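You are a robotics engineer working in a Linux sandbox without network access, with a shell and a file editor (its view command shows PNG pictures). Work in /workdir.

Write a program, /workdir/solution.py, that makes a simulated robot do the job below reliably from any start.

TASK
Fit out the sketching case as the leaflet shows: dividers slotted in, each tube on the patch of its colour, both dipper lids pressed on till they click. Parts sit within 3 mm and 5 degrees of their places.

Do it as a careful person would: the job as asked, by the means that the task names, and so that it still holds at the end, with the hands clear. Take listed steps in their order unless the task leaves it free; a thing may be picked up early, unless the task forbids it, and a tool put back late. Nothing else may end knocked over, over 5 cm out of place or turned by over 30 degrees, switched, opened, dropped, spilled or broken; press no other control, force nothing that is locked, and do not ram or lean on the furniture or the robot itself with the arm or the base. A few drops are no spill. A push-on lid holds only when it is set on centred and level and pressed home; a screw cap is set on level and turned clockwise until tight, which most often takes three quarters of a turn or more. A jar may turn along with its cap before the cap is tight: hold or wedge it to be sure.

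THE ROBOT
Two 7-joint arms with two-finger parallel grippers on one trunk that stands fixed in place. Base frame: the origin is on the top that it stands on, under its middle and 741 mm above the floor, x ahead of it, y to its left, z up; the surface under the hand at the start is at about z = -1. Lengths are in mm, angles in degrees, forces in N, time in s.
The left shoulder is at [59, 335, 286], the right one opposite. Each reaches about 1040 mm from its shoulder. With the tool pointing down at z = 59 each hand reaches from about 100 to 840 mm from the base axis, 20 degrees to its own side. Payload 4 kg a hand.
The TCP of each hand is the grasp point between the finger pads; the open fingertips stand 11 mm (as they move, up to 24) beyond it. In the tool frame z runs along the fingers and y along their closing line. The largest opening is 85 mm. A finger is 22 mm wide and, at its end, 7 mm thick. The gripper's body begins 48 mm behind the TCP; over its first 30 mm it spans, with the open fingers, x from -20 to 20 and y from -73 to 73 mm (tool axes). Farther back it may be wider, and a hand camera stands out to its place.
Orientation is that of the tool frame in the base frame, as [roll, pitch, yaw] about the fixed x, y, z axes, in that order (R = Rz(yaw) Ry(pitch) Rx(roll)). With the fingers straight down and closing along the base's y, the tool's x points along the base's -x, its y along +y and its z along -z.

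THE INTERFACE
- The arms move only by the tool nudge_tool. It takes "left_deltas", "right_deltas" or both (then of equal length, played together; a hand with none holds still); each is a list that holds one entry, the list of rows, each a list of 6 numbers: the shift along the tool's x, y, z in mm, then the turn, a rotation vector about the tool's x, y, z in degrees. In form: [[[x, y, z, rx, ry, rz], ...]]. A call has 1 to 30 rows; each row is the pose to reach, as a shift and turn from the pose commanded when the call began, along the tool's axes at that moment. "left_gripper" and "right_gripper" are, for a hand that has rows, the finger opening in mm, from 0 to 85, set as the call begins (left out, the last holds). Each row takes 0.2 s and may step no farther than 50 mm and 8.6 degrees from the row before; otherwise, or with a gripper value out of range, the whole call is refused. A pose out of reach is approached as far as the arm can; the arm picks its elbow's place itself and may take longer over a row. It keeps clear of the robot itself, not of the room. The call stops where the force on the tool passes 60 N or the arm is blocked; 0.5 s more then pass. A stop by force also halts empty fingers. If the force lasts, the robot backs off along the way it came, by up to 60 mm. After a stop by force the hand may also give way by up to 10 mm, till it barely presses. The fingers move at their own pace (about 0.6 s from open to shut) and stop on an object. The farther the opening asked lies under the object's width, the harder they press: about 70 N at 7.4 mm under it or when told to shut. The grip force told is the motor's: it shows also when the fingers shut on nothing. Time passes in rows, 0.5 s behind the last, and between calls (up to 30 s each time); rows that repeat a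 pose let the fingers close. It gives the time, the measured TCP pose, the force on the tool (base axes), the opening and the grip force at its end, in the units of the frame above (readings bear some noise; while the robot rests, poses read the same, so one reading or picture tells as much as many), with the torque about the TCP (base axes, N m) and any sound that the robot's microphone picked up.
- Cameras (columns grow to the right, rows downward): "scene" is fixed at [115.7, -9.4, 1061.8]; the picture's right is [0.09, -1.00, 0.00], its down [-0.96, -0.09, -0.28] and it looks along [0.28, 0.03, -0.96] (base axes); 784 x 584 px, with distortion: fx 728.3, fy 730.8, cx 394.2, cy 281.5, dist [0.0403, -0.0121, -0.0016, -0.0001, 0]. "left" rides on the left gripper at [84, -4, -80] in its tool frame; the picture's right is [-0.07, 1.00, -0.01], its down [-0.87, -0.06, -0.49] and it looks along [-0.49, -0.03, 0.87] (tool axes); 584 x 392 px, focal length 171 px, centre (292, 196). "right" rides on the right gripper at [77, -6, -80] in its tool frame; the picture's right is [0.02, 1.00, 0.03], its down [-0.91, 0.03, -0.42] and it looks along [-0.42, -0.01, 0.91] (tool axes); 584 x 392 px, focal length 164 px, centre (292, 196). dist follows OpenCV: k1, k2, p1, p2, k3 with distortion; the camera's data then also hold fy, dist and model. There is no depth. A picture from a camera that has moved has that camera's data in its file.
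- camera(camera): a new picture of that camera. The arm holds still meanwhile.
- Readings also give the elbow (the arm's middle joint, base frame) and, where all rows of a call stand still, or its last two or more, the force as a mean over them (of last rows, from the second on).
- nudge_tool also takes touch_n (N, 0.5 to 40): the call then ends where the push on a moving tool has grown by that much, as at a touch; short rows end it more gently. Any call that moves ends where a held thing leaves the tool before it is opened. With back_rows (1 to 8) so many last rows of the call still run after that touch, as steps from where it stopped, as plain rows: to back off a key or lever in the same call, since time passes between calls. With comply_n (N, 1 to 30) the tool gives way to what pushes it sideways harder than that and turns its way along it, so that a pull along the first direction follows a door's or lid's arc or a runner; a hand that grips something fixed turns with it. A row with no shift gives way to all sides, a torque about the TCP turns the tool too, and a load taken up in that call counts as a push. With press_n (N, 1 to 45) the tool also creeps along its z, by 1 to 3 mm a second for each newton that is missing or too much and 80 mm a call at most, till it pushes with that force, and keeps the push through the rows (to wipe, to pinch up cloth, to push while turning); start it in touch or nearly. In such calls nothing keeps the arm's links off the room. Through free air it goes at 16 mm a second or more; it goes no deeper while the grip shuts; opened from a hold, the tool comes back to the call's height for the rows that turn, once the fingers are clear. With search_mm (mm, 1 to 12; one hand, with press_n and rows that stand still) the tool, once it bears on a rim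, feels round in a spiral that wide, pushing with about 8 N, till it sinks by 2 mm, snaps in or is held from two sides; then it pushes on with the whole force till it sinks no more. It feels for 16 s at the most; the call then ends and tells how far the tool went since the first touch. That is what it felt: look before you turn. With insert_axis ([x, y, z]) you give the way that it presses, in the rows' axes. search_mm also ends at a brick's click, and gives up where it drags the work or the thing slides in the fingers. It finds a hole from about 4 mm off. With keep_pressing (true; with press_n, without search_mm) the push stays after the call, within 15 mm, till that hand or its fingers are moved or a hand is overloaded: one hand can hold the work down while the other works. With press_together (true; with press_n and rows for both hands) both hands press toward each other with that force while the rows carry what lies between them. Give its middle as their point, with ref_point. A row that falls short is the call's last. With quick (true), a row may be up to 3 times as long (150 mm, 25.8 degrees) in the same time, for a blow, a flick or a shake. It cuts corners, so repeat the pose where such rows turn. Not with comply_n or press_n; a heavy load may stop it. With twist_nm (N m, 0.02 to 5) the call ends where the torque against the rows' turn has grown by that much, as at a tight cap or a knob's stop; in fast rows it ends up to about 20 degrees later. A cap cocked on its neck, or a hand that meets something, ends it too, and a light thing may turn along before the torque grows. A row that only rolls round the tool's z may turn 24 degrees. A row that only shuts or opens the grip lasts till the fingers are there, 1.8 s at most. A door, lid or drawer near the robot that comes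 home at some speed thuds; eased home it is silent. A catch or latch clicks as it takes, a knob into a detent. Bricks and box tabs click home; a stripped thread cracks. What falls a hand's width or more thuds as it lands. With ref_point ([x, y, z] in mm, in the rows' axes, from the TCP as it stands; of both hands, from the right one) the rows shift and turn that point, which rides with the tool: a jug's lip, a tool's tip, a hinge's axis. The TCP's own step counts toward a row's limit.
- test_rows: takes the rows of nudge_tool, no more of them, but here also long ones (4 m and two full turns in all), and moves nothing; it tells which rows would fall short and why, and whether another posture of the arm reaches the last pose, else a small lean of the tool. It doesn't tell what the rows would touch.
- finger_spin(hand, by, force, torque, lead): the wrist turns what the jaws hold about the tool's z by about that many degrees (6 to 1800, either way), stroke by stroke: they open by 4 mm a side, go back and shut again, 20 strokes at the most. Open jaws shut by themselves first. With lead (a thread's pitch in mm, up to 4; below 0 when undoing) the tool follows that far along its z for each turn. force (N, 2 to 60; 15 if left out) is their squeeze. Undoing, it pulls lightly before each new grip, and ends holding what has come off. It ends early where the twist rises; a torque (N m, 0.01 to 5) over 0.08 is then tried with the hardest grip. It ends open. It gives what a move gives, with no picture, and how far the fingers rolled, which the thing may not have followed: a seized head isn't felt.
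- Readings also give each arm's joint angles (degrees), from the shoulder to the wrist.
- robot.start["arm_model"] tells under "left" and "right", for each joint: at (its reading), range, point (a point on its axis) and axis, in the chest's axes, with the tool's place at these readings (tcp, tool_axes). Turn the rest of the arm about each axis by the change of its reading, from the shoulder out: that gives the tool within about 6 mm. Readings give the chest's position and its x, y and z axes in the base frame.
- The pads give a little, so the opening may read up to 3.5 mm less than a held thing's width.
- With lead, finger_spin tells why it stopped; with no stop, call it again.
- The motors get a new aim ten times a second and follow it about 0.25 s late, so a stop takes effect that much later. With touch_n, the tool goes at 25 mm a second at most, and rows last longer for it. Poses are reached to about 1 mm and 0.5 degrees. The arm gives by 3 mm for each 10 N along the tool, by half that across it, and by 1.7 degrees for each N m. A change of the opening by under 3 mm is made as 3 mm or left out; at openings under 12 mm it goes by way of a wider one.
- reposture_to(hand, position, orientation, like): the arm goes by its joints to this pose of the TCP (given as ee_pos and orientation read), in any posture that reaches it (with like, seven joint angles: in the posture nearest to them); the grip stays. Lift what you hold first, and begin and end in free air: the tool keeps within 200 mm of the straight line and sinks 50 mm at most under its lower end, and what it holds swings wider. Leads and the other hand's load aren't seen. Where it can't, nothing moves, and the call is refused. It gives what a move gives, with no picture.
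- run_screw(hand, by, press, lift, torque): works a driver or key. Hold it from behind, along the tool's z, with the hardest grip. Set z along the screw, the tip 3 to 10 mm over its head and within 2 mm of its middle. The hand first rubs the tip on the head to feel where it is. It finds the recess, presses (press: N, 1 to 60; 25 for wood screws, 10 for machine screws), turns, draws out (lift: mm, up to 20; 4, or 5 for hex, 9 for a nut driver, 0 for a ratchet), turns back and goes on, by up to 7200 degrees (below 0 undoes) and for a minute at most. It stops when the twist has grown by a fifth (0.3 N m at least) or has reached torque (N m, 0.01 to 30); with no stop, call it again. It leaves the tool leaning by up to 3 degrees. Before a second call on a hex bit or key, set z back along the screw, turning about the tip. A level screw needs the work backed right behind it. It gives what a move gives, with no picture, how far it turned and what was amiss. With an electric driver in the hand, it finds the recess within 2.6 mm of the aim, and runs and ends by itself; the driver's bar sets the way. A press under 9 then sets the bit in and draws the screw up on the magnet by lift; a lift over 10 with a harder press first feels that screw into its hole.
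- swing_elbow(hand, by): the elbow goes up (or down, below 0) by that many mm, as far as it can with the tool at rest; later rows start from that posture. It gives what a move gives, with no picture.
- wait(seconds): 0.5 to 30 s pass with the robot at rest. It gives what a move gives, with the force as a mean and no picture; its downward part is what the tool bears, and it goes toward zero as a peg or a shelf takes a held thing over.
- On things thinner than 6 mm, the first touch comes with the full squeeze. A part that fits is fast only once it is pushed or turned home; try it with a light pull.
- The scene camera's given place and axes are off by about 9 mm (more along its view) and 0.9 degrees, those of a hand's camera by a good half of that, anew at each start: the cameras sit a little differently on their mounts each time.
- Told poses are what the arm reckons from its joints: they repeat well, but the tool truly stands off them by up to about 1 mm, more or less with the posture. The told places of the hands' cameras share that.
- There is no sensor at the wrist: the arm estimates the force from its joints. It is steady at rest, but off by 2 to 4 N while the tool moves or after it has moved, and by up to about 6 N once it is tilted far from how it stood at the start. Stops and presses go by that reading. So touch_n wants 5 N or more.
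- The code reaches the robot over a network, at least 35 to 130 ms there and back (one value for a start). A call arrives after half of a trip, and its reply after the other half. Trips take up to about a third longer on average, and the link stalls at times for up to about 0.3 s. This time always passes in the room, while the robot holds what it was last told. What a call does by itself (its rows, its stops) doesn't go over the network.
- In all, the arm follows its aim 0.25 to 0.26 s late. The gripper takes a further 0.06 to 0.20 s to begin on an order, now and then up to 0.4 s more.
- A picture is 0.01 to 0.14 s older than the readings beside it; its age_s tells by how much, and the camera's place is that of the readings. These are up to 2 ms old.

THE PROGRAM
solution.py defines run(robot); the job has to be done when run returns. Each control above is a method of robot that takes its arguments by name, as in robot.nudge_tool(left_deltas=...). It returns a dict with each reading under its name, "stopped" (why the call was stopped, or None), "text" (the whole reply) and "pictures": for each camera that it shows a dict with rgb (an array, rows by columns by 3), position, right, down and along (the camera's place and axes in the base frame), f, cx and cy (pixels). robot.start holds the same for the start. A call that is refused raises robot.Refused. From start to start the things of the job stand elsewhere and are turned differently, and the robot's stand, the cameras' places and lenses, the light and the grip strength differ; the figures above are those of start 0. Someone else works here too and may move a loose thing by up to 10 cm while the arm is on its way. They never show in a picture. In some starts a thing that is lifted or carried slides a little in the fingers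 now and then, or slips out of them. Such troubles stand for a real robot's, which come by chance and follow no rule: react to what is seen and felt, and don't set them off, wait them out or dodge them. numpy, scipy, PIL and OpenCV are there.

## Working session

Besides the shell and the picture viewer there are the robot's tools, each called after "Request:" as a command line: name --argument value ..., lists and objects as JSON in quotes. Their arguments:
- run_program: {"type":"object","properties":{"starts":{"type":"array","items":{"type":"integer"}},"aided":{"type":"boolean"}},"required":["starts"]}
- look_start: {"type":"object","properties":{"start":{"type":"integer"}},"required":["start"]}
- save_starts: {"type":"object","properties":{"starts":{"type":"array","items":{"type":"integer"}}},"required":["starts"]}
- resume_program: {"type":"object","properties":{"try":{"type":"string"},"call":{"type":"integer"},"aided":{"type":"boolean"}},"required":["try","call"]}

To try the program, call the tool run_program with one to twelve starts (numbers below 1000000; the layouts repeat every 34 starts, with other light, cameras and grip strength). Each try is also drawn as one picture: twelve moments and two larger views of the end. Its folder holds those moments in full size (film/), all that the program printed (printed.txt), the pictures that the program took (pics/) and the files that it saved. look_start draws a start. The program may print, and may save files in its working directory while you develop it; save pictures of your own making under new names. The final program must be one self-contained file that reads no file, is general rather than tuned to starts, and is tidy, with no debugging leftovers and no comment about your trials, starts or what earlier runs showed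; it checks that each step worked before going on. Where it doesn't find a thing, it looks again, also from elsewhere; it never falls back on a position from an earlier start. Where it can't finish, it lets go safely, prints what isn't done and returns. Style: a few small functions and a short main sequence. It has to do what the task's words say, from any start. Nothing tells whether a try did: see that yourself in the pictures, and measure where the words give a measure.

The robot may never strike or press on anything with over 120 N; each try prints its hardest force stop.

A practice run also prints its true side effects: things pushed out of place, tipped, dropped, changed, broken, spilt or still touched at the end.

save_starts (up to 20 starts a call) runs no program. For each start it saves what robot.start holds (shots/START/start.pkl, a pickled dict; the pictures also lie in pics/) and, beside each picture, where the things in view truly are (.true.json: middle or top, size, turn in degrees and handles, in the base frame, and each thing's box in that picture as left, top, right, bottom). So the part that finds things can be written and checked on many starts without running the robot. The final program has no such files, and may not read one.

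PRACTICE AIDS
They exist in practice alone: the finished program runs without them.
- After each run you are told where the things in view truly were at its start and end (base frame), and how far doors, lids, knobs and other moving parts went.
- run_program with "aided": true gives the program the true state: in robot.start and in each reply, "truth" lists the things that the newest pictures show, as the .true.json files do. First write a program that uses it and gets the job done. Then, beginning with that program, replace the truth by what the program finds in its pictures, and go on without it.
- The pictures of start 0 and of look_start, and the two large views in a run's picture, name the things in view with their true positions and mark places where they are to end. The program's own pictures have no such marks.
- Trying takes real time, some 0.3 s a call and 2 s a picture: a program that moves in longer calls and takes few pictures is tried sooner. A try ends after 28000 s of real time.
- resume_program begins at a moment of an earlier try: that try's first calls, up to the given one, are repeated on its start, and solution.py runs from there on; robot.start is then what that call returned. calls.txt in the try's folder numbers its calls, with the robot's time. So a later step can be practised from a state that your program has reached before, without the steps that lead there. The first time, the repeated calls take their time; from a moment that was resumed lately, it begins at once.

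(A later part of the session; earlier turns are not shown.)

Request:
run_program --starts '[1,5,15,14,21,23,12,20,2,10,19,32]' --aided true

```text
start 1: the program ran to its end; ended at 2711 s after 1429 calls; force stops 0; side effects: none; picture: runs/022_start1/film.png
truly, at the start (base frame, mm): long divider middle [469.0, 241.0, 20.0], turned 7.0 degrees; long divider middle [465.0, 276.0, 20.0], turned -173.0 degrees; short divider middle [460.0, 315.0, 20.0], turned -173.0 degrees; short divider middle [456.0, 353.0, 20.0], turned -173.0 degrees; short divider middle [451.0, 391.0, 20.0], turned -173.0 degrees; short divider middle [447.0, 429.0, 20.0], turned 7.0 degrees; yellow gouache tube middle [469.0, -233.0, 13.0], turned 171.0 degrees; red gouache tube middle [408.0, -250.0, 13.0], turned -172.0 degrees; blue gouache tube middle [269.0, -134.0, 3.0], turned 15.0 degrees; green gouache tube middle [288.0, -261.0, 9.0], turned -32.0 degrees; white gouache tube middle [585.0, -250.0, 13.0], turned 121.0 degrees; water dipper middle [448.0, -102.0, 17.0], turned 93.0 degrees; travel brush middle [310.0, 342.0, 15.0], turned 97.0 degrees; water dipper middle [597.0, -168.0, 17.0], turned -2.0 degrees; travel brush middle [261.0, 337.0, 15.0], turned 97.0 degrees; round sponge middle [340.0, -157.0, 14.0]
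truly, at the end (base frame, mm): long divider middle [462.0, 70.0, 18.0], turned -84.0 degrees; long divider middle [410.0, 64.0, 18.0], turned -84.0 degrees; short divider middle [494.0, -3.0, 18.0], turned 6.0 degrees; short divider middle [489.0, 48.0, 18.0], turned 7.0 degrees; short divider middle [483.0, 99.0, 18.0], turned 7.0 degrees; short divider middle [478.0, 149.0, 18.0], turned 7.0 degrees; yellow gouache tube middle [503.0, 177.0, 19.0], turned -81.0 degrees; red gouache tube middle [509.0, 127.0, 19.0], turned -85.0 degrees; blue gouache tube middle [514.0, 79.0, 19.0], turned -84.0 degrees; green gouache tube middle [521.0, 24.0, 19.0], turned -85.0 degrees; white gouache tube middle [526.0, -24.0, 19.0], turned -84.0 degrees; water dipper middle [424.0, 169.0, 22.0], turned 8.0 degrees; travel brush middle [392.0, 64.0, 26.0], turned -84.0 degrees; water dipper middle [432.0, 120.0, 22.0], turned 11.0 degrees; travel brush middle [372.0, 61.0, 26.0], turned -84.0 degrees; round sponge middle [437.0, 69.0, 20.0]
short divider: dropped on purpose
blue tube: dropped on purpose
dipper: it is no longer there
dipper: dropped on purpose
dipper: dropped on purpose
lid: the fingers met something
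lid: dropped on purpose
tape: dropped on purpose
sponge: dropped on purpose
sponge: dropped on purpose
sponge: dropped on purpose
brush: dropped on purpose
brush: dropped on purpose
brush: the fingers met something
The case is fitted out.

start 5: the program ran to its end; ended at 6786 s after 3237 calls; force stops 0; side effects: sb short2 on the floor; picture: runs/022_start5/film.png
truly, at the start (base frame, mm): long divider middle [439.0, 235.0, 23.0], turned -174.0 degrees; long divider middle [435.0, 272.0, 23.0], turned -174.0 degrees; short divider middle [431.0, 314.0, 23.0], turned -174.0 degrees; short divider middle [427.0, 354.0, 23.0], turned 6.0 degrees; short divider middle [423.0, 395.0, 23.0], turned 6.0 degrees; short divider middle [419.0, 435.0, 23.0], turned -174.0 degrees; yellow gouache tube middle [525.0, -273.0, 16.0], turned 44.0 degrees; red gouache tube middle [643.0, -209.0, 11.0], turned 161.0 degrees; blue gouache tube middle [386.0, -296.0, 16.0], turned -1.0 degrees; green gouache tube middle [311.0, -300.0, 16.0], turned 163.0 degrees; white gouache tube middle [456.0, -274.0, 16.0], turned 179.0 degrees; water dipper middle [292.0, -195.0, 20.0], turned 75.0 degrees; travel brush middle [271.0, 346.0, 18.0], turned 96.0 degrees; water dipper middle [606.0, -299.0, 20.0], turned -6.0 degrees; travel brush middle [220.0, 341.0, 18.0], turned 96.0 degrees; round sponge middle [542.0, -125.0, 17.0]
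truly, at the end (base frame, mm): long divider middle [429.0, 53.0, 21.0], turned 96.0 degrees; long divider middle [373.0, 48.0, 21.0], turned -84.0 degrees; short divider middle [461.0, -25.0, 21.0], turned 6.0 degrees; short divider middle [375.0, 86.0, 43.0], turned 74.0 degrees; short divider middle [197.0, -72.0, 4.0], turned 95.0 degrees; yellow gouache tube middle [472.0, 167.0, 22.0], turned -82.0 degrees; red gouache tube middle [479.0, 114.0, 22.0], turned -82.0 degrees; blue gouache tube middle [485.0, 59.0, 22.0], turned -83.0 degrees; green gouache tube middle [489.0, 6.0, 22.0], turned -85.0 degrees; white gouache tube middle [494.0, -49.0, 22.0], turned -84.0 degrees; water dipper middle [389.0, 160.0, 26.0], turned 106.0 degrees; travel brush middle [351.0, 47.0, 31.0], turned -86.0 degrees; water dipper middle [400.0, 111.0, 26.0], turned 173.0 degrees; travel brush middle [331.0, 44.0, 30.0], turned -84.0 degrees; round sponge middle [400.0, 53.0, 23.0]; low-tack tape roll middle [404.0, -18.0, 30.0], turned -174.0 degrees
short divider: dropped on purpose
short divider: dropped on purpose
short divider: stopped (left hand): the arm was blocked (upper ar
short divider: dropped on purpose
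short divider: it is not in the fingers
short divider: it is not in the fingers
short divider: it is not in the fingers
short divider: it is not in the fingers
short divider: it is not in the fingers
short divider: it is not in the fingers
short divider: it is not in the fingers
short divider: it is not in the fingers
short divider: it is not in the fingers
short divider: it does not go down into its seat
short divider: the arm has no free way there
short divider: it does not go down into its seat
short divider: neither hand can take it
short divider: neither hand can take it
short divider: neither hand can take it
short divider: neither hand can take it
short divider: neither hand can take it
short divider: neither hand can take it
short divider: neither hand can take it
short divider: neither hand can take it
green tube: dropped on purpose
red tube: stopped (right hand): the held thing left the tool
red tube: it needs a better grip
dipper: dropped on purpose
dipper: it is no longer there
dipper: neither hand can take it
dipper: neither hand can take it
dipper: neither hand can take it
dipper: neither hand can take it
dipper: neither hand can take it
dipper: neither hand can take it
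lid: dropped on purpose
lid: dropped on purpose
tape: it needs a better grip
tape: dropped on purpose
tape: it does not go down into its seat
tape: dropped on purpose
tape: dropped on purpose
tape: dropped on purpose
tape: stopped in row 4 (right hand): the held thing left
tape: the fingers met something
sponge: dropped on purpose
brush: dropped on purpose
brush: dropped on purpose
brush: it does not sit as it should
brush: it is not in its seat
brush: dropped on purpose
brush: it is not in its seat
brush: dropped on purpose
brush: dropped on purpose
Not done: short divider, short divider, short divider, dipper, lid, tape

start 15: the program ran to its end; ended at 1363 s after 799 calls; force stops 0; side effects: none; picture: runs/022_start15/film.png
truly, at the start (base frame, mm): long divider middle [391.0, 187.0, 23.0], turned 0.0 degrees; long divider middle [391.0, 225.0, 23.0], turned -180.0 degrees; short divider middle [391.0, 267.0, 23.0], turned 0.0 degrees; short divider middle [391.0, 308.0, 23.0], turned -180.0 degrees; short divider middle [391.0, 348.0, 23.0], turned -180.0 degrees; short divider middle [390.0, 389.0, 23.0], turned -180.0 degrees; yellow gouache tube middle [437.0, -328.0, 16.0], turned 84.0 degrees; red gouache tube middle [339.0, -317.0, 16.0], turned 20.0 degrees; blue gouache tube middle [177.0, -226.0, 16.0], turned 33.0 degrees; green gouache tube middle [207.0, -310.0, 16.0], turned -30.0 degrees; white gouache tube middle [283.0, -358.0, 16.0], turned 179.0 degrees; water dipper middle [184.0, -117.0, 19.0], turned 44.0 degrees; travel brush middle [235.0, 314.0, 17.0], turned 90.0 degrees; water dipper middle [398.0, -209.0, 19.0], turned -79.0 degrees; round sponge middle [503.0, -173.0, 17.0]; low-tack tape roll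 middle [555.0, -298.0, 9.0], turned -159.0 degrees
truly, at the end (base frame, mm): long divider middle [363.0, 7.0, 21.0], turned 90.0 degrees; long divider middle [307.0, 8.0, 21.0], turned -90.0 degrees; short divider middle [389.0, -74.0, 21.0], turned 0.0 degrees; short divider middle [388.0, -19.0, 21.0], turned 0.0 degrees; short divider middle [388.0, 35.0, 21.0], turned 1.0 degrees; short divider middle [388.0, 89.0, 21.0], turned 0.0 degrees; yellow gouache tube middle [419.0, 117.0, 22.0], turned -87.0 degrees; red gouache tube middle [419.0, 63.0, 22.0], turned -92.0 degrees; blue gouache tube middle [419.0, 10.0, 22.0], turned -92.0 degrees; green gouache tube middle [419.0, -46.0, 22.0], turned -89.0 degrees; white gouache tube middle [421.0, -101.0, 22.0], turned -88.0 degrees; water dipper middle [335.0, 116.0, 25.0], turned -1.0 degrees; travel brush middle [287.0, 8.0, 29.0], turned -90.0 degrees; water dipper middle [336.0, 63.0, 25.0], turned -78.0 degrees; travel brush middle [266.0, 8.0, 29.0], turned -90.0 degrees; round sponge middle [335.0, 7.0, 23.0]
yellow tube: stopped in row 3 (right hand): the held thing left
soap: stopped (right hand): the held thing left the tool
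The case is fitted out.

start 14: the program ran to its end; ended at 3696 s after 1833 calls; force stops 0; side effects: none; picture: runs/022_start14/film.png
truly, at the start (base frame, mm): long divider middle [440.0, 143.0, 28.0], turned 174.0 degrees; long divider middle [444.0, 178.0, 28.0], turned 174.0 degrees; short divider middle [449.0, 217.0, 28.0], turned 174.0 degrees; short divider middle [453.0, 255.0, 28.0], turned 174.0 degrees; short divider middle [457.0, 292.0, 28.0], turned 174.0 degrees; short divider middle [461.0, 330.0, 28.0], turned -6.0 degrees; yellow gouache tube middle [437.0, -336.0, 22.0], turned -12.0 degrees; red gouache tube middle [519.0, -363.0, 22.0], turned 57.0 degrees; blue gouache tube middle [174.0, -391.0, 11.0], turned -124.0 degrees; green gouache tube middle [329.0, -325.0, 22.0], turned 163.0 degrees; white gouache tube middle [159.0, -193.0, 12.0], turned 12.0 degrees; water dipper middle [552.0, 20.0, 25.0], turned 153.0 degrees; travel brush middle [309.0, 278.0, 23.0], turned 84.0 degrees; water dipper middle [213.0, -303.0, 25.0], turned -178.0 degrees; travel brush middle [261.0, 283.0, 23.0], turned 84.0 degrees; round sponge middle [277.0, -333.0, 23.0]
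truly, at the end (base frame, mm): long divider middle [394.0, -19.0, 26.0], turned -97.0 degrees; long divider middle [342.0, -13.0, 26.0], turned -97.0 degrees; short divider middle [408.0, -97.0, 26.0], turned -7.0 degrees; short divider middle [414.0, -47.0, 26.0], turned -7.0 degrees; short divider middle [420.0, 4.0, 26.0], turned -6.0 degrees; short divider middle [426.0, 54.0, 26.0], turned -7.0 degrees; yellow gouache tube middle [457.0, 76.0, 27.0], turned -97.0 degrees; red gouache tube middle [452.0, 24.0, 27.0], turned -96.0 degrees; blue gouache tube middle [447.0, -24.0, 27.0], turned -99.0 degrees; green gouache tube middle [440.0, -76.0, 27.0], turned -96.0 degrees; white gouache tube middle [433.0, -126.0, 27.0], turned -96.0 degrees; water dipper middle [380.0, 85.0, 30.0], turned 123.0 degrees; travel brush middle [325.0, -2.0, 34.0], turned -97.0 degrees; water dipper middle [373.0, 34.0, 30.0], turned -180.0 degrees; travel brush middle [330.0, -12.0, 40.0], turned -97.0 degrees; round sponge middle [367.0, -16.0, 28.0]
white tube: it needs a better grip
brush: it is not in its seat
brush: it does not go down into its seat
brush: it does not go down into its seat
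brush: it does not go down into its seat
brush: it does not go down into its seat
brush: it is not in its seat
brush: it is nowhere to be seen
brush: it is nowhere to be seen
brush: it is nowhere to be seen
Not done: brush, brush

start 21: the program ran to its end; ended at 1299 s after 818 calls; force stops 0; side effects: none; picture: runs/022_start21/film.png
truly, at the start (base frame, mm): long divider middle [490.0, 187.0, 24.0], turned 178.0 degrees; long divider middle [491.0, 222.0, 24.0], turned 178.0 degrees; short divider middle [492.0, 261.0, 24.0], turned 178.0 degrees; short divider middle [493.0, 299.0, 24.0], turned -2.0 degrees; short divider middle [494.0, 337.0, 24.0], turned 178.0 degrees; short divider middle [495.0, 375.0, 24.0], turned 178.0 degrees; yellow gouache tube middle [512.0, -374.0, 7.0], turned -77.0 degrees; red gouache tube middle [633.0, -319.0, 13.0], turned 68.0 degrees; blue gouache tube middle [237.0, -253.0, 13.0], turned -78.0 degrees; green gouache tube middle [632.0, -239.0, 13.0], turned -93.0 degrees; white gouache tube middle [396.0, -319.0, 18.0], turned -149.0 degrees; water dipper middle [572.0, -185.0, 21.0], turned 143.0 degrees; travel brush middle [348.0, 309.0, 19.0], turned -92.0 degrees; water dipper middle [535.0, -230.0, 21.0], turned 35.0 degrees; travel brush middle [299.0, 311.0, 19.0], turned 88.0 degrees; round sponge middle [247.0, -351.0, 14.0]
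truly, at the end (base frame, mm): long divider middle [457.0, 20.0, 22.0], turned 88.0 degrees; long divider middle [406.0, 21.0, 22.0], turned 88.0 degrees; short divider middle [479.0, -57.0, 22.0], turned -1.0 degrees; short divider middle [481.0, -6.0, 22.0], turned -1.0 degrees; short divider middle [481.0, 44.0, 22.0], turned -1.0 degrees; short divider middle [483.0, 95.0, 22.0], turned -1.0 degrees; yellow gouache tube middle [514.0, 121.0, 23.0], turned -92.0 degrees; red gouache tube middle [512.0, 72.0, 23.0], turned -92.0 degrees; blue gouache tube middle [509.0, 18.0, 23.0], turned -91.0 degrees; green gouache tube middle [509.0, -31.0, 23.0], turned -93.0 degrees; white gouache tube middle [508.0, -82.0, 23.0], turned -90.0 degrees; water dipper middle [433.0, 121.0, 26.0], turned -174.0 degrees; travel brush middle [388.0, 23.0, 30.0], turned -92.0 degrees; water dipper middle [433.0, 72.0, 26.0], turned 45.0 degrees; travel brush middle [367.0, 23.0, 30.0], turned -92.0 degrees; round sponge middle [430.0, 22.0, 24.0]
white tube: it does not sit as it should
white tube: neither hand can take it
white tube: neither hand can take it
white tube: neither hand can take it
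white tube: neither hand can take it
white tube: neither hand can take it
white tube: neither hand can take it
white tube: neither hand can take it
Not done: white tube

start 23: the program ran to its end; ended at 2083 s after 1095 calls; force stops 0; side effects: sb red on the floor; sb tape on the floor; cw lid teal was pushed out of place; picture: runs/022_start23/film.png
truly, at the start (base frame, mm): long divider middle [451.0, 242.0, 22.0], turned -175.0 degrees; long divider middle [448.0, 278.0, 22.0], turned -175.0 degrees; short divider middle [445.0, 318.0, 22.0], turned 5.0 degrees; short divider middle [442.0, 356.0, 22.0], turned -175.0 degrees; short divider middle [438.0, 395.0, 22.0], turned -175.0 degrees; short divider middle [435.0, 433.0, 22.0], turned -175.0 degrees; yellow gouache tube middle [530.0, -269.0, 16.0], turned 160.0 degrees; red gouache tube middle [656.0, -277.0, 10.0], turned 137.0 degrees; blue gouache tube middle [251.0, -300.0, 5.0], turned 177.0 degrees; green gouache tube middle [438.0, -261.0, 16.0], turned -11.0 degrees; white gouache tube middle [305.0, -124.0, 16.0], turned -152.0 degrees; water dipper middle [493.0, -115.0, 19.0], turned 3.0 degrees; travel brush middle [294.0, 350.0, 17.0], turned 95.0 degrees; water dipper middle [644.0, -169.0, 8.0], turned -2.0 degrees; travel brush middle [245.0, 346.0, 17.0], turned -85.0 degrees; round sponge middle [276.0, -202.0, 17.0]
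truly, at the end (base frame, mm): long divider middle [438.0, 71.0, 20.0], turned -85.0 degrees; long divider middle [386.0, 67.0, 20.0], turned 95.0 degrees; short divider middle [469.0, -4.0, 20.0], turned 5.0 degrees; short divider middle [465.0, 47.0, 20.0], turned 5.0 degrees; short divider middle [459.0, 99.0, 20.0], turned 4.0 degrees; short divider middle [456.0, 150.0, 20.0], turned 4.0 degrees; yellow gouache tube middle [482.0, 177.0, 21.0], turned -81.0 degrees; blue gouache tube middle [491.0, 75.0, 21.0], turned -82.0 degrees; green gouache tube middle [496.0, 24.0, 21.0], turned -86.0 degrees; white gouache tube middle [499.0, -28.0, 21.0], turned -85.0 degrees; water dipper middle [404.0, 171.0, 25.0], turned 44.0 degrees; travel brush middle [367.0, 65.0, 28.0], turned -85.0 degrees; water dipper middle [407.0, 121.0, 25.0], turned 15.0 degrees; travel brush middle [346.0, 64.0, 28.0], turned -85.0 degrees; round sponge middle [411.0, 68.0, 22.0]; travel soap middle [420.0, -35.0, 21.0], turned 144.0 degrees
blue tube: it needs a better grip
red tube: stopped in row 4 (right hand): the held thing left
red tube: it is nowhere to be seen
red tube: it is nowhere to be seen
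tape: it is not in the fingers
tape: it is nowhere to be seen
tape: it is nowhere to be seen
brush: stopped (left hand): the held thing left the tool;
Not done: red tube, tape

start 12: the program ran to its end; ended at 1388 s after 824 calls; force stops 0; side effects: none; picture: runs/022_start12/film.png
truly, at the start (base frame, mm): long divider middle [395.0, 230.0, 24.0], turned -170.0 degrees; long divider middle [392.0, 272.0, 27.0], turned -174.0 degrees; short divider middle [388.0, 311.0, 27.0], turned 6.0 degrees; short divider middle [384.0, 349.0, 27.0], turned 6.0 degrees; short divider middle [380.0, 387.0, 27.0], turned -174.0 degrees; short divider middle [376.0, 425.0, 27.0], turned -174.0 degrees; yellow gouache tube middle [310.0, -214.0, 21.0], turned 88.0 degrees; red gouache tube middle [547.0, -265.0, 21.0], turned 66.0 degrees; blue gouache tube middle [235.0, -342.0, 11.0], turned -120.0 degrees; green gouache tube middle [450.0, -259.0, 21.0], turned 159.0 degrees; white gouache tube middle [385.0, -252.0, 21.0], turned 158.0 degrees; water dipper middle [541.0, 112.0, 24.0], turned -83.0 degrees; travel brush middle [237.0, 340.0, 22.0], turned 96.0 degrees; water dipper middle [572.0, -168.0, 24.0], turned -174.0 degrees; travel brush middle [189.0, 335.0, 22.0], turned 96.0 degrees; round sponge middle [476.0, -150.0, 22.0]
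truly, at the end (base frame, mm): long divider middle [386.0, 67.0, 25.0], turned -84.0 degrees; long divider middle [334.0, 62.0, 25.0], turned -84.0 degrees; short divider middle [417.0, -7.0, 25.0], turned 6.0 degrees; short divider middle [412.0, 44.0, 25.0], turned 6.0 degrees; short divider middle [407.0, 95.0, 25.0], turned 6.0 degrees; short divider middle [401.0, 146.0, 25.0], turned 6.0 degrees; yellow gouache tube middle [427.0, 175.0, 26.0], turned -83.0 degrees; red gouache tube middle [433.0, 124.0, 26.0], turned -82.0 degrees; blue gouache tube middle [438.0, 72.0, 26.0], turned -84.0 degrees; green gouache tube middle [443.0, 20.0, 26.0], turned -80.0 degrees; white gouache tube middle [449.0, -30.0, 26.0], turned -83.0 degrees; water dipper middle [349.0, 165.0, 30.0], turned -53.0 degrees; travel brush middle [315.0, 60.0, 33.0], turned -84.0 degrees; water dipper middle [354.0, 117.0, 30.0], turned -144.0 degrees; travel brush middle [295.0, 57.0, 33.0], turned -84.0 degrees; round sponge middle [359.0, 64.0, 27.0]
blue tube: it needs a better grip
The case is fitted out.

start 20: the program ran to its end; ended at 1809 s after 1023 calls; force stops 0; side effects: none; picture: runs/022_start20/film.png
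truly, at the start (base frame, mm): long divider middle [496.0, 165.0, 26.0], turned 175.0 degrees; long divider middle [499.0, 202.0, 26.0], turned 175.0 degrees; short divider middle [502.0, 244.0, 26.0], turned 175.0 degrees; short divider middle [505.0, 284.0, 26.0], turned -5.0 degrees; short divider middle [509.0, 325.0, 26.0], turned 175.0 degrees; short divider middle [512.0, 365.0, 26.0], turned 175.0 degrees; yellow gouache tube middle [556.0, -344.0, 19.0], turned -15.0 degrees; red gouache tube middle [401.0, -354.0, 19.0], turned -151.0 degrees; blue gouache tube middle [326.0, -317.0, 19.0], turned -19.0 degrees; green gouache tube middle [465.0, -363.0, 19.0], turned -156.0 degrees; white gouache tube middle [231.0, -302.0, 19.0], turned 77.0 degrees; water dipper middle [529.0, -239.0, 23.0], turned 146.0 degrees; travel brush middle [351.0, 304.0, 21.0], turned 85.0 degrees; water dipper middle [232.0, -231.0, 23.0], turned -70.0 degrees; travel brush middle [299.0, 308.0, 21.0], turned -95.0 degrees; round sponge middle [442.0, -204.0, 20.0]
truly, at the end (base frame, mm): long divider middle [453.0, -11.0, 24.0], turned -95.0 degrees; long divider middle [397.0, -6.0, 24.0], turned -95.0 degrees; short divider middle [471.0, -94.0, 24.0], turned -5.0 degrees; short divider middle [476.0, -40.0, 24.0], turned -5.0 degrees; short divider middle [480.0, 14.0, 24.0], turned -5.0 degrees; short divider middle [484.0, 68.0, 24.0], turned -4.0 degrees; yellow gouache tube middle [518.0, 91.0, 25.0], turned -92.0 degrees; red gouache tube middle [513.0, 37.0, 25.0], turned -93.0 degrees; blue gouache tube middle [508.0, -15.0, 25.0], turned -96.0 degrees; green gouache tube middle [504.0, -68.0, 25.0], turned -94.0 degrees; white gouache tube middle [498.0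, -123.0, 25.0], turned -95.0 degrees; water dipper middle [433.0, 98.0, 29.0], turned 175.0 degrees; travel brush middle [378.0, -4.0, 32.0], turned -95.0 degrees; water dipper middle [429.0, 45.0, 29.0], turned -74.0 degrees; travel brush middle [356.0, -2.0, 32.0], turned -95.0 degrees; round sponge middle [424.0, -9.0, 26.0]
white tube: it does not sit as it should
white tube: it is no longer there
white tube: it is nowhere to be seen
white tube: it is nowhere to be seen
brush: it is not in its seat
Not done: white tube

start 2: the program ran to its end; ended at 1417 s after 829 calls; force stops 0; side effects: none; picture: runs/022_start2/film.png
truly, at the start (base frame, mm): long divider middle [470.0, 179.0, 29.0], turned -5.0 degrees; long divider middle [473.0, 216.0, 29.0], turned 175.0 degrees; short divider middle [477.0, 257.0, 29.0], turned -5.0 degrees; short divider middle [480.0, 298.0, 29.0], turned -5.0 degrees; short divider middle [484.0, 338.0, 29.0], turned -5.0 degrees; short divider middle [487.0, 378.0, 29.0], turned -5.0 degrees; yellow gouache tube middle [295.0, -334.0, 22.0], turned -10.0 degrees; red gouache tube middle [596.0, -355.0, 17.0], turned 112.0 degrees; blue gouache tube middle [233.0, -321.0, 22.0], turned 144.0 degrees; green gouache tube middle [463.0, -328.0, 22.0], turned -135.0 degrees; white gouache tube middle [380.0, -349.0, 22.0], turned 48.0 degrees; water dipper middle [202.0, -305.0, 26.0], turned -73.0 degrees; travel brush middle [326.0, 318.0, 24.0], turned 85.0 degrees; water dipper middle [213.0, -247.0, 26.0], turned -18.0 degrees; travel brush middle [275.0, 322.0, 24.0], turned 85.0 degrees; round sponge middle [527.0, -262.0, 23.0]
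truly, at the end (base frame, mm): long divider middle [426.0, 4.0, 27.0], turned 85.0 degrees; long divider middle [370.0, 9.0, 27.0], turned -95.0 degrees; short divider middle [444.0, -79.0, 27.0], turned -5.0 degrees; short divider middle [448.0, -25.0, 27.0], turned -5.0 degrees; short divider middle [453.0, 29.0, 27.0], turned -5.0 degrees; short divider middle [457.0, 83.0, 27.0], turned -5.0 degrees; yellow gouache tube middle [490.0, 108.0, 28.0], turned -94.0 degrees; red gouache tube middle [487.0, 52.0, 28.0], turned -92.0 degrees; blue gouache tube middle [481.0, -2.0, 28.0], turned -93.0 degrees; green gouache tube middle [477.0, -55.0, 28.0], turned -94.0 degrees; white gouache tube middle [472.0, -110.0, 28.0], turned -93.0 degrees; water dipper middle [403.0, 60.0, 32.0], turned -72.0 degrees; travel brush middle [351.0, 12.0, 36.0], turned -95.0 degrees; water dipper middle [408.0, 115.0, 32.0], turned -110.0 degrees; travel brush middle [329.0, 12.0, 36.0], turned -95.0 degrees; round sponge middle [399.0, 6.0, 29.0]
white tube: it does not sit as it should
white tube: neither hand can take it
white tube: neither hand can take it
white tube: neither hand can take it
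white tube: neither hand can take it
white tube: neither hand can take it
white tube: neither hand can take it
white tube: neither hand can take it
yellow tube: it is no longer there
Not done: white tube

start 10: the program ran to its end; ended at 1735 s after 884 calls; force stops 1, the hardest at 60 N; side effects: none; picture: runs/022_start10/film.png
truly, at the start (base frame, mm): long divider middle [338.0, 224.0, 23.0], turned -179.0 degrees; long divider middle [358.0, 272.0, 22.0], turned -179.0 degrees; short divider middle [352.0, 305.0, 26.0], turned 4.0 degrees; short divider middle [349.0, 344.0, 26.0], turned -176.0 degrees; short divider middle [346.0, 382.0, 26.0], turned -176.0 degrees; short divider middle [344.0, 421.0, 26.0], turned 4.0 degrees; yellow gouache tube middle [254.0, -271.0, 19.0], turned -67.0 degrees; red gouache tube middle [552.0, -314.0, 8.0], turned -8.0 degrees; blue gouache tube middle [147.0, -293.0, 8.0], turned -15.0 degrees; green gouache tube middle [366.0, -257.0, 19.0], turned -36.0 degrees; white gouache tube middle [424.0, -245.0, 19.0], turned -27.0 degrees; water dipper middle [244.0, -189.0, 22.0], turned -9.0 degrees; travel brush middle [201.0, 340.0, 20.0], turned 94.0 degrees; water dipper middle [470.0, -106.0, 22.0], turned -164.0 degrees; travel brush middle [153.0, 336.0, 20.0], turned 94.0 degrees; round sponge middle [159.0, 87.0, 20.0]
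truly, at the end (base frame, mm): long divider middle [342.0, 59.0, 24.0], turned 94.0 degrees; long divider middle [290.0, 55.0, 24.0], turned 94.0 degrees; short divider middle [371.0, -17.0, 24.0], turned 4.0 degrees; short divider middle [368.0, 34.0, 24.0], turned 4.0 degrees; short divider middle [365.0, 86.0, 24.0], turned 4.0 degrees; short divider middle [361.0, 137.0, 24.0], turned 4.0 degrees; yellow gouache tube middle [388.0, 165.0, 25.0], turned -85.0 degrees; red gouache tube middle [391.0, 114.0, 25.0], turned -87.0 degrees; blue gouache tube middle [395.0, 61.0, 25.0], turned -84.0 degrees; green gouache tube middle [399.0, 12.0, 25.0], turned -85.0 degrees; white gouache tube middle [402.0, -41.0, 25.0], turned -85.0 degrees; water dipper middle [313.0, 108.0, 28.0], turned -11.0 degrees; travel brush middle [271.0, 55.0, 31.0], turned -86.0 degrees; water dipper middle [308.0, 159.0, 28.0], turned -149.0 degrees; travel brush middle [250.0, 53.0, 31.0], turned -86.0 degrees; round sponge middle [316.0, 58.0, 25.0]
white tube: stopped in row 4 (right hand): the held thing left
blue tube: it needs a better grip
brush: stopped in row 3 (left hand): the held thing left 
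brush: stopped in row 3 (left hand): the held thing left 
The case is fitted out.

start 19: the program did not end by itself; ended at 181 s after 82 calls; force stops 0; side effects: none; picture: runs/022_start19/film.png
truly, at the start (base frame, mm): long divider middle [501.0, -230.0, 28.0], turned 1.0 degrees; long divider middle [501.0, -268.0, 28.0], turned 1.0 degrees; short divider middle [502.0, -309.0, 28.0], turned 1.0 degrees; short divider middle [502.0, -350.0, 28.0], turned 1.0 degrees; short divider middle [503.0, -390.0, 28.0], turned 1.0 degrees; short divider middle [503.0, -431.0, 28.0], turned 1.0 degrees; yellow gouache tube middle [586.0, 278.0, 21.0], turned 169.0 degrees; red gouache tube middle [325.0, 287.0, 9.0], turned 176.0 degrees; blue gouache tube middle [683.0, 274.0, 21.0], turned -94.0 degrees; green gouache tube middle [414.0, 164.0, 21.0], turned 98.0 degrees; white gouache tube middle [517.0, 272.0, 21.0], turned -50.0 degrees; water dipper middle [437.0, 235.0, 25.0], turned 114.0 degrees; travel brush middle [657.0, -355.0, 23.0], turned -89.0 degrees; water dipper middle [687.0, 339.0, 25.0], turned -161.0 degrees; travel brush middle [709.0, -354.0, 23.0], turned -89.0 degrees; round sponge middle [371.0, 68.0, 22.0]
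truly, at the end (base frame, mm): long divider middle [501.0, -231.0, 32.0], turned 0.0 degrees; long divider middle [501.0, -268.0, 28.0], turned 1.0 degrees; short divider middle [502.0, -309.0, 28.0], turned 1.0 degrees; short divider middle [502.0, -350.0, 28.0], turned 1.0 degrees; short divider middle [503.0, -390.0, 28.0], turned 1.0 degrees; short divider middle [503.0, -431.0, 28.0], turned 1.0 degrees; yellow gouache tube middle [586.0, 278.0, 21.0], turned 169.0 degrees; red gouache tube middle [325.0, 287.0, 9.0], turned 176.0 degrees; blue gouache tube middle [683.0, 274.0, 21.0], turned -94.0 degrees; green gouache tube middle [414.0, 164.0, 21.0], turned 98.0 degrees; white gouache tube middle [517.0, 272.0, 21.0], turned -50.0 degrees; water dipper middle [437.0, 235.0, 25.0], turned 114.0 degrees; travel brush middle [657.0, -355.0, 23.0], turned -89.0 degrees; water dipper middle [687.0, 339.0, 25.0], turned -161.0 degrees; travel brush middle [709.0, -354.0, 23.0], turned -89.0 degrees; round sponge middle [371.0, 68.0, 22.0]
long divider: stopped in row 4 (right hand): the held thing left

start 32: the program ran to its end; ended at 1814 s after 1026 calls; force stops 0; side effects: none; picture: runs/022_start32/film.png
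truly, at the start (base frame, mm): long divider middle [441.0, 175.0, 28.0], turned 179.0 degrees; long divider middle [441.0, 212.0, 28.0], turned 179.0 degrees; short divider middle [442.0, 254.0, 28.0], turned 179.0 degrees; short divider middle [443.0, 294.0, 28.0], turned 179.0 degrees; short divider middle [444.0, 334.0, 28.0], turned 179.0 degrees; short divider middle [446.0, 375.0, 28.0], turned 179.0 degrees; yellow gouache tube middle [314.0, -316.0, 21.0], turned 177.0 degrees; red gouache tube middle [634.0, -307.0, 9.0], turned -40.0 degrees; blue gouache tube middle [185.0, -158.0, 9.0], turned -178.0 degrees; green gouache tube middle [631.0, -371.0, 9.0], turned 119.0 degrees; white gouache tube middle [393.0, -329.0, 21.0], turned -175.0 degrees; water dipper middle [427.0, -197.0, 25.0], turned 150.0 degrees; travel brush middle [289.0, 305.0, 23.0], turned 89.0 degrees; water dipper middle [461.0, -276.0, 25.0], turned -80.0 degrees; travel brush middle [238.0, 306.0, 23.0], turned 89.0 degrees; round sponge middle [369.0, -248.0, 22.0]
truly, at the end (base frame, mm): long divider middle [408.0, 0.0, 26.0], turned -91.0 degrees; long divider middle [352.0, 1.0, 26.0], turned -91.0 degrees; short divider middle [431.0, -82.0, 26.0], turned -2.0 degrees; short divider middle [432.0, -28.0, 26.0], turned -2.0 degrees; short divider middle [433.0, 26.0, 26.0], turned -2.0 degrees; short divider middle [435.0, 80.0, 26.0], turned -2.0 degrees; yellow gouache tube middle [466.0, 105.0, 27.0], turned -88.0 degrees; red gouache tube middle [464.0, 51.0, 27.0], turned -90.0 degrees; blue gouache tube middle [462.0, -3.0, 27.0], turned -91.0 degrees; green gouache tube middle [462.0, -56.0, 27.0], turned -93.0 degrees; white gouache tube middle [460.0, -109.0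, 27.0], turned -91.0 degrees; water dipper middle [382.0, 109.0, 31.0], turned -179.0 degrees; travel brush middle [333.0, 1.0, 34.0], turned -91.0 degrees; water dipper middle [387.0, 59.0, 31.0], turned -79.0 degrees; travel brush middle [311.0, 2.0, 34.0], turned -91.0 degrees; round sponge middle [379.0, -2.0, 28.0]
short divider: stopped (left hand): the held thing left the tool;
lid: it is not in its seat
lid: it lies otherwise than it did
lid: neither hand can take it
lid: neither hand can take it
lid: neither hand can take it
lid: neither hand can take it
lid: neither hand can take it
lid: neither hand can take it
dipper: it is not in its seat
dipper: it is no longer there
dipper: it lies otherwise than it did
dipper: neither hand can take it
dipper: neither hand can take it
dipper: neither hand can take it
dipper: neither hand can take it
dipper: neither hand can take it
Not done: dipper, lid
```

```bash
cd /workdir && ls && wc -l src/*.py && ls runs | tail -30
```

```text
boards.pkl
build.py
cal0.pkl
cal1.pkl
cal2.pkl
coarse.pkl
ed.py
exp
found.pkl
found2.pkl
geo.py
lg.sh
lib.py
mkdrops.py
mkresume.py
mont.py
pics
runs
seatdata.py
shots
show.py
sight.pkl
solution.py
src
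src_014
src_018
src_022
start0
t1.py
t10.py
t11.py
t12.py
t13.py
t14.py
t15.py
t16.py
t17.py
t18.py
t19.py
t2.py
t20.py
t21.py
t22.py
t23.py
t24.py
t25.py
t26.py
t27.py
t28.py
t29.py
t3.py
t30.py
t31.py
t4.py
t5.py
t6.py
t7.py
t8.py
t9.py
t_cal.py
t_coarse.py
t_ortho.py
t_show.py
tab.py
v
   155 src/a_geometry.py
   190 src/b_vision.py
    46 src/b_zdebug.py
   188 src/c_parts.py
   120 src/collect.py
   195 src/d_search.py
   228 src/e_arm.py
    68 src/explib.py
   210 src/f_bench.py
   180 src/g_planning.py
   229 src/h_handling.py
   201 src/i_job.py
     7 src/z_debug.py
  2017 total
016_start26
016_start27
017_start1
017_start20
017_start26
017_start8
018_start1
018_start12
018_start26
018_start3
018_start5
018_start8
019_start1
019_start15
019_start26
019_start3
020_start15
021_start15
022_start1
022_start10
022_start12
022_start14
022_start15
022_start19
022_start2
022_start20
022_start21
022_start23
022_start32
022_start5
```

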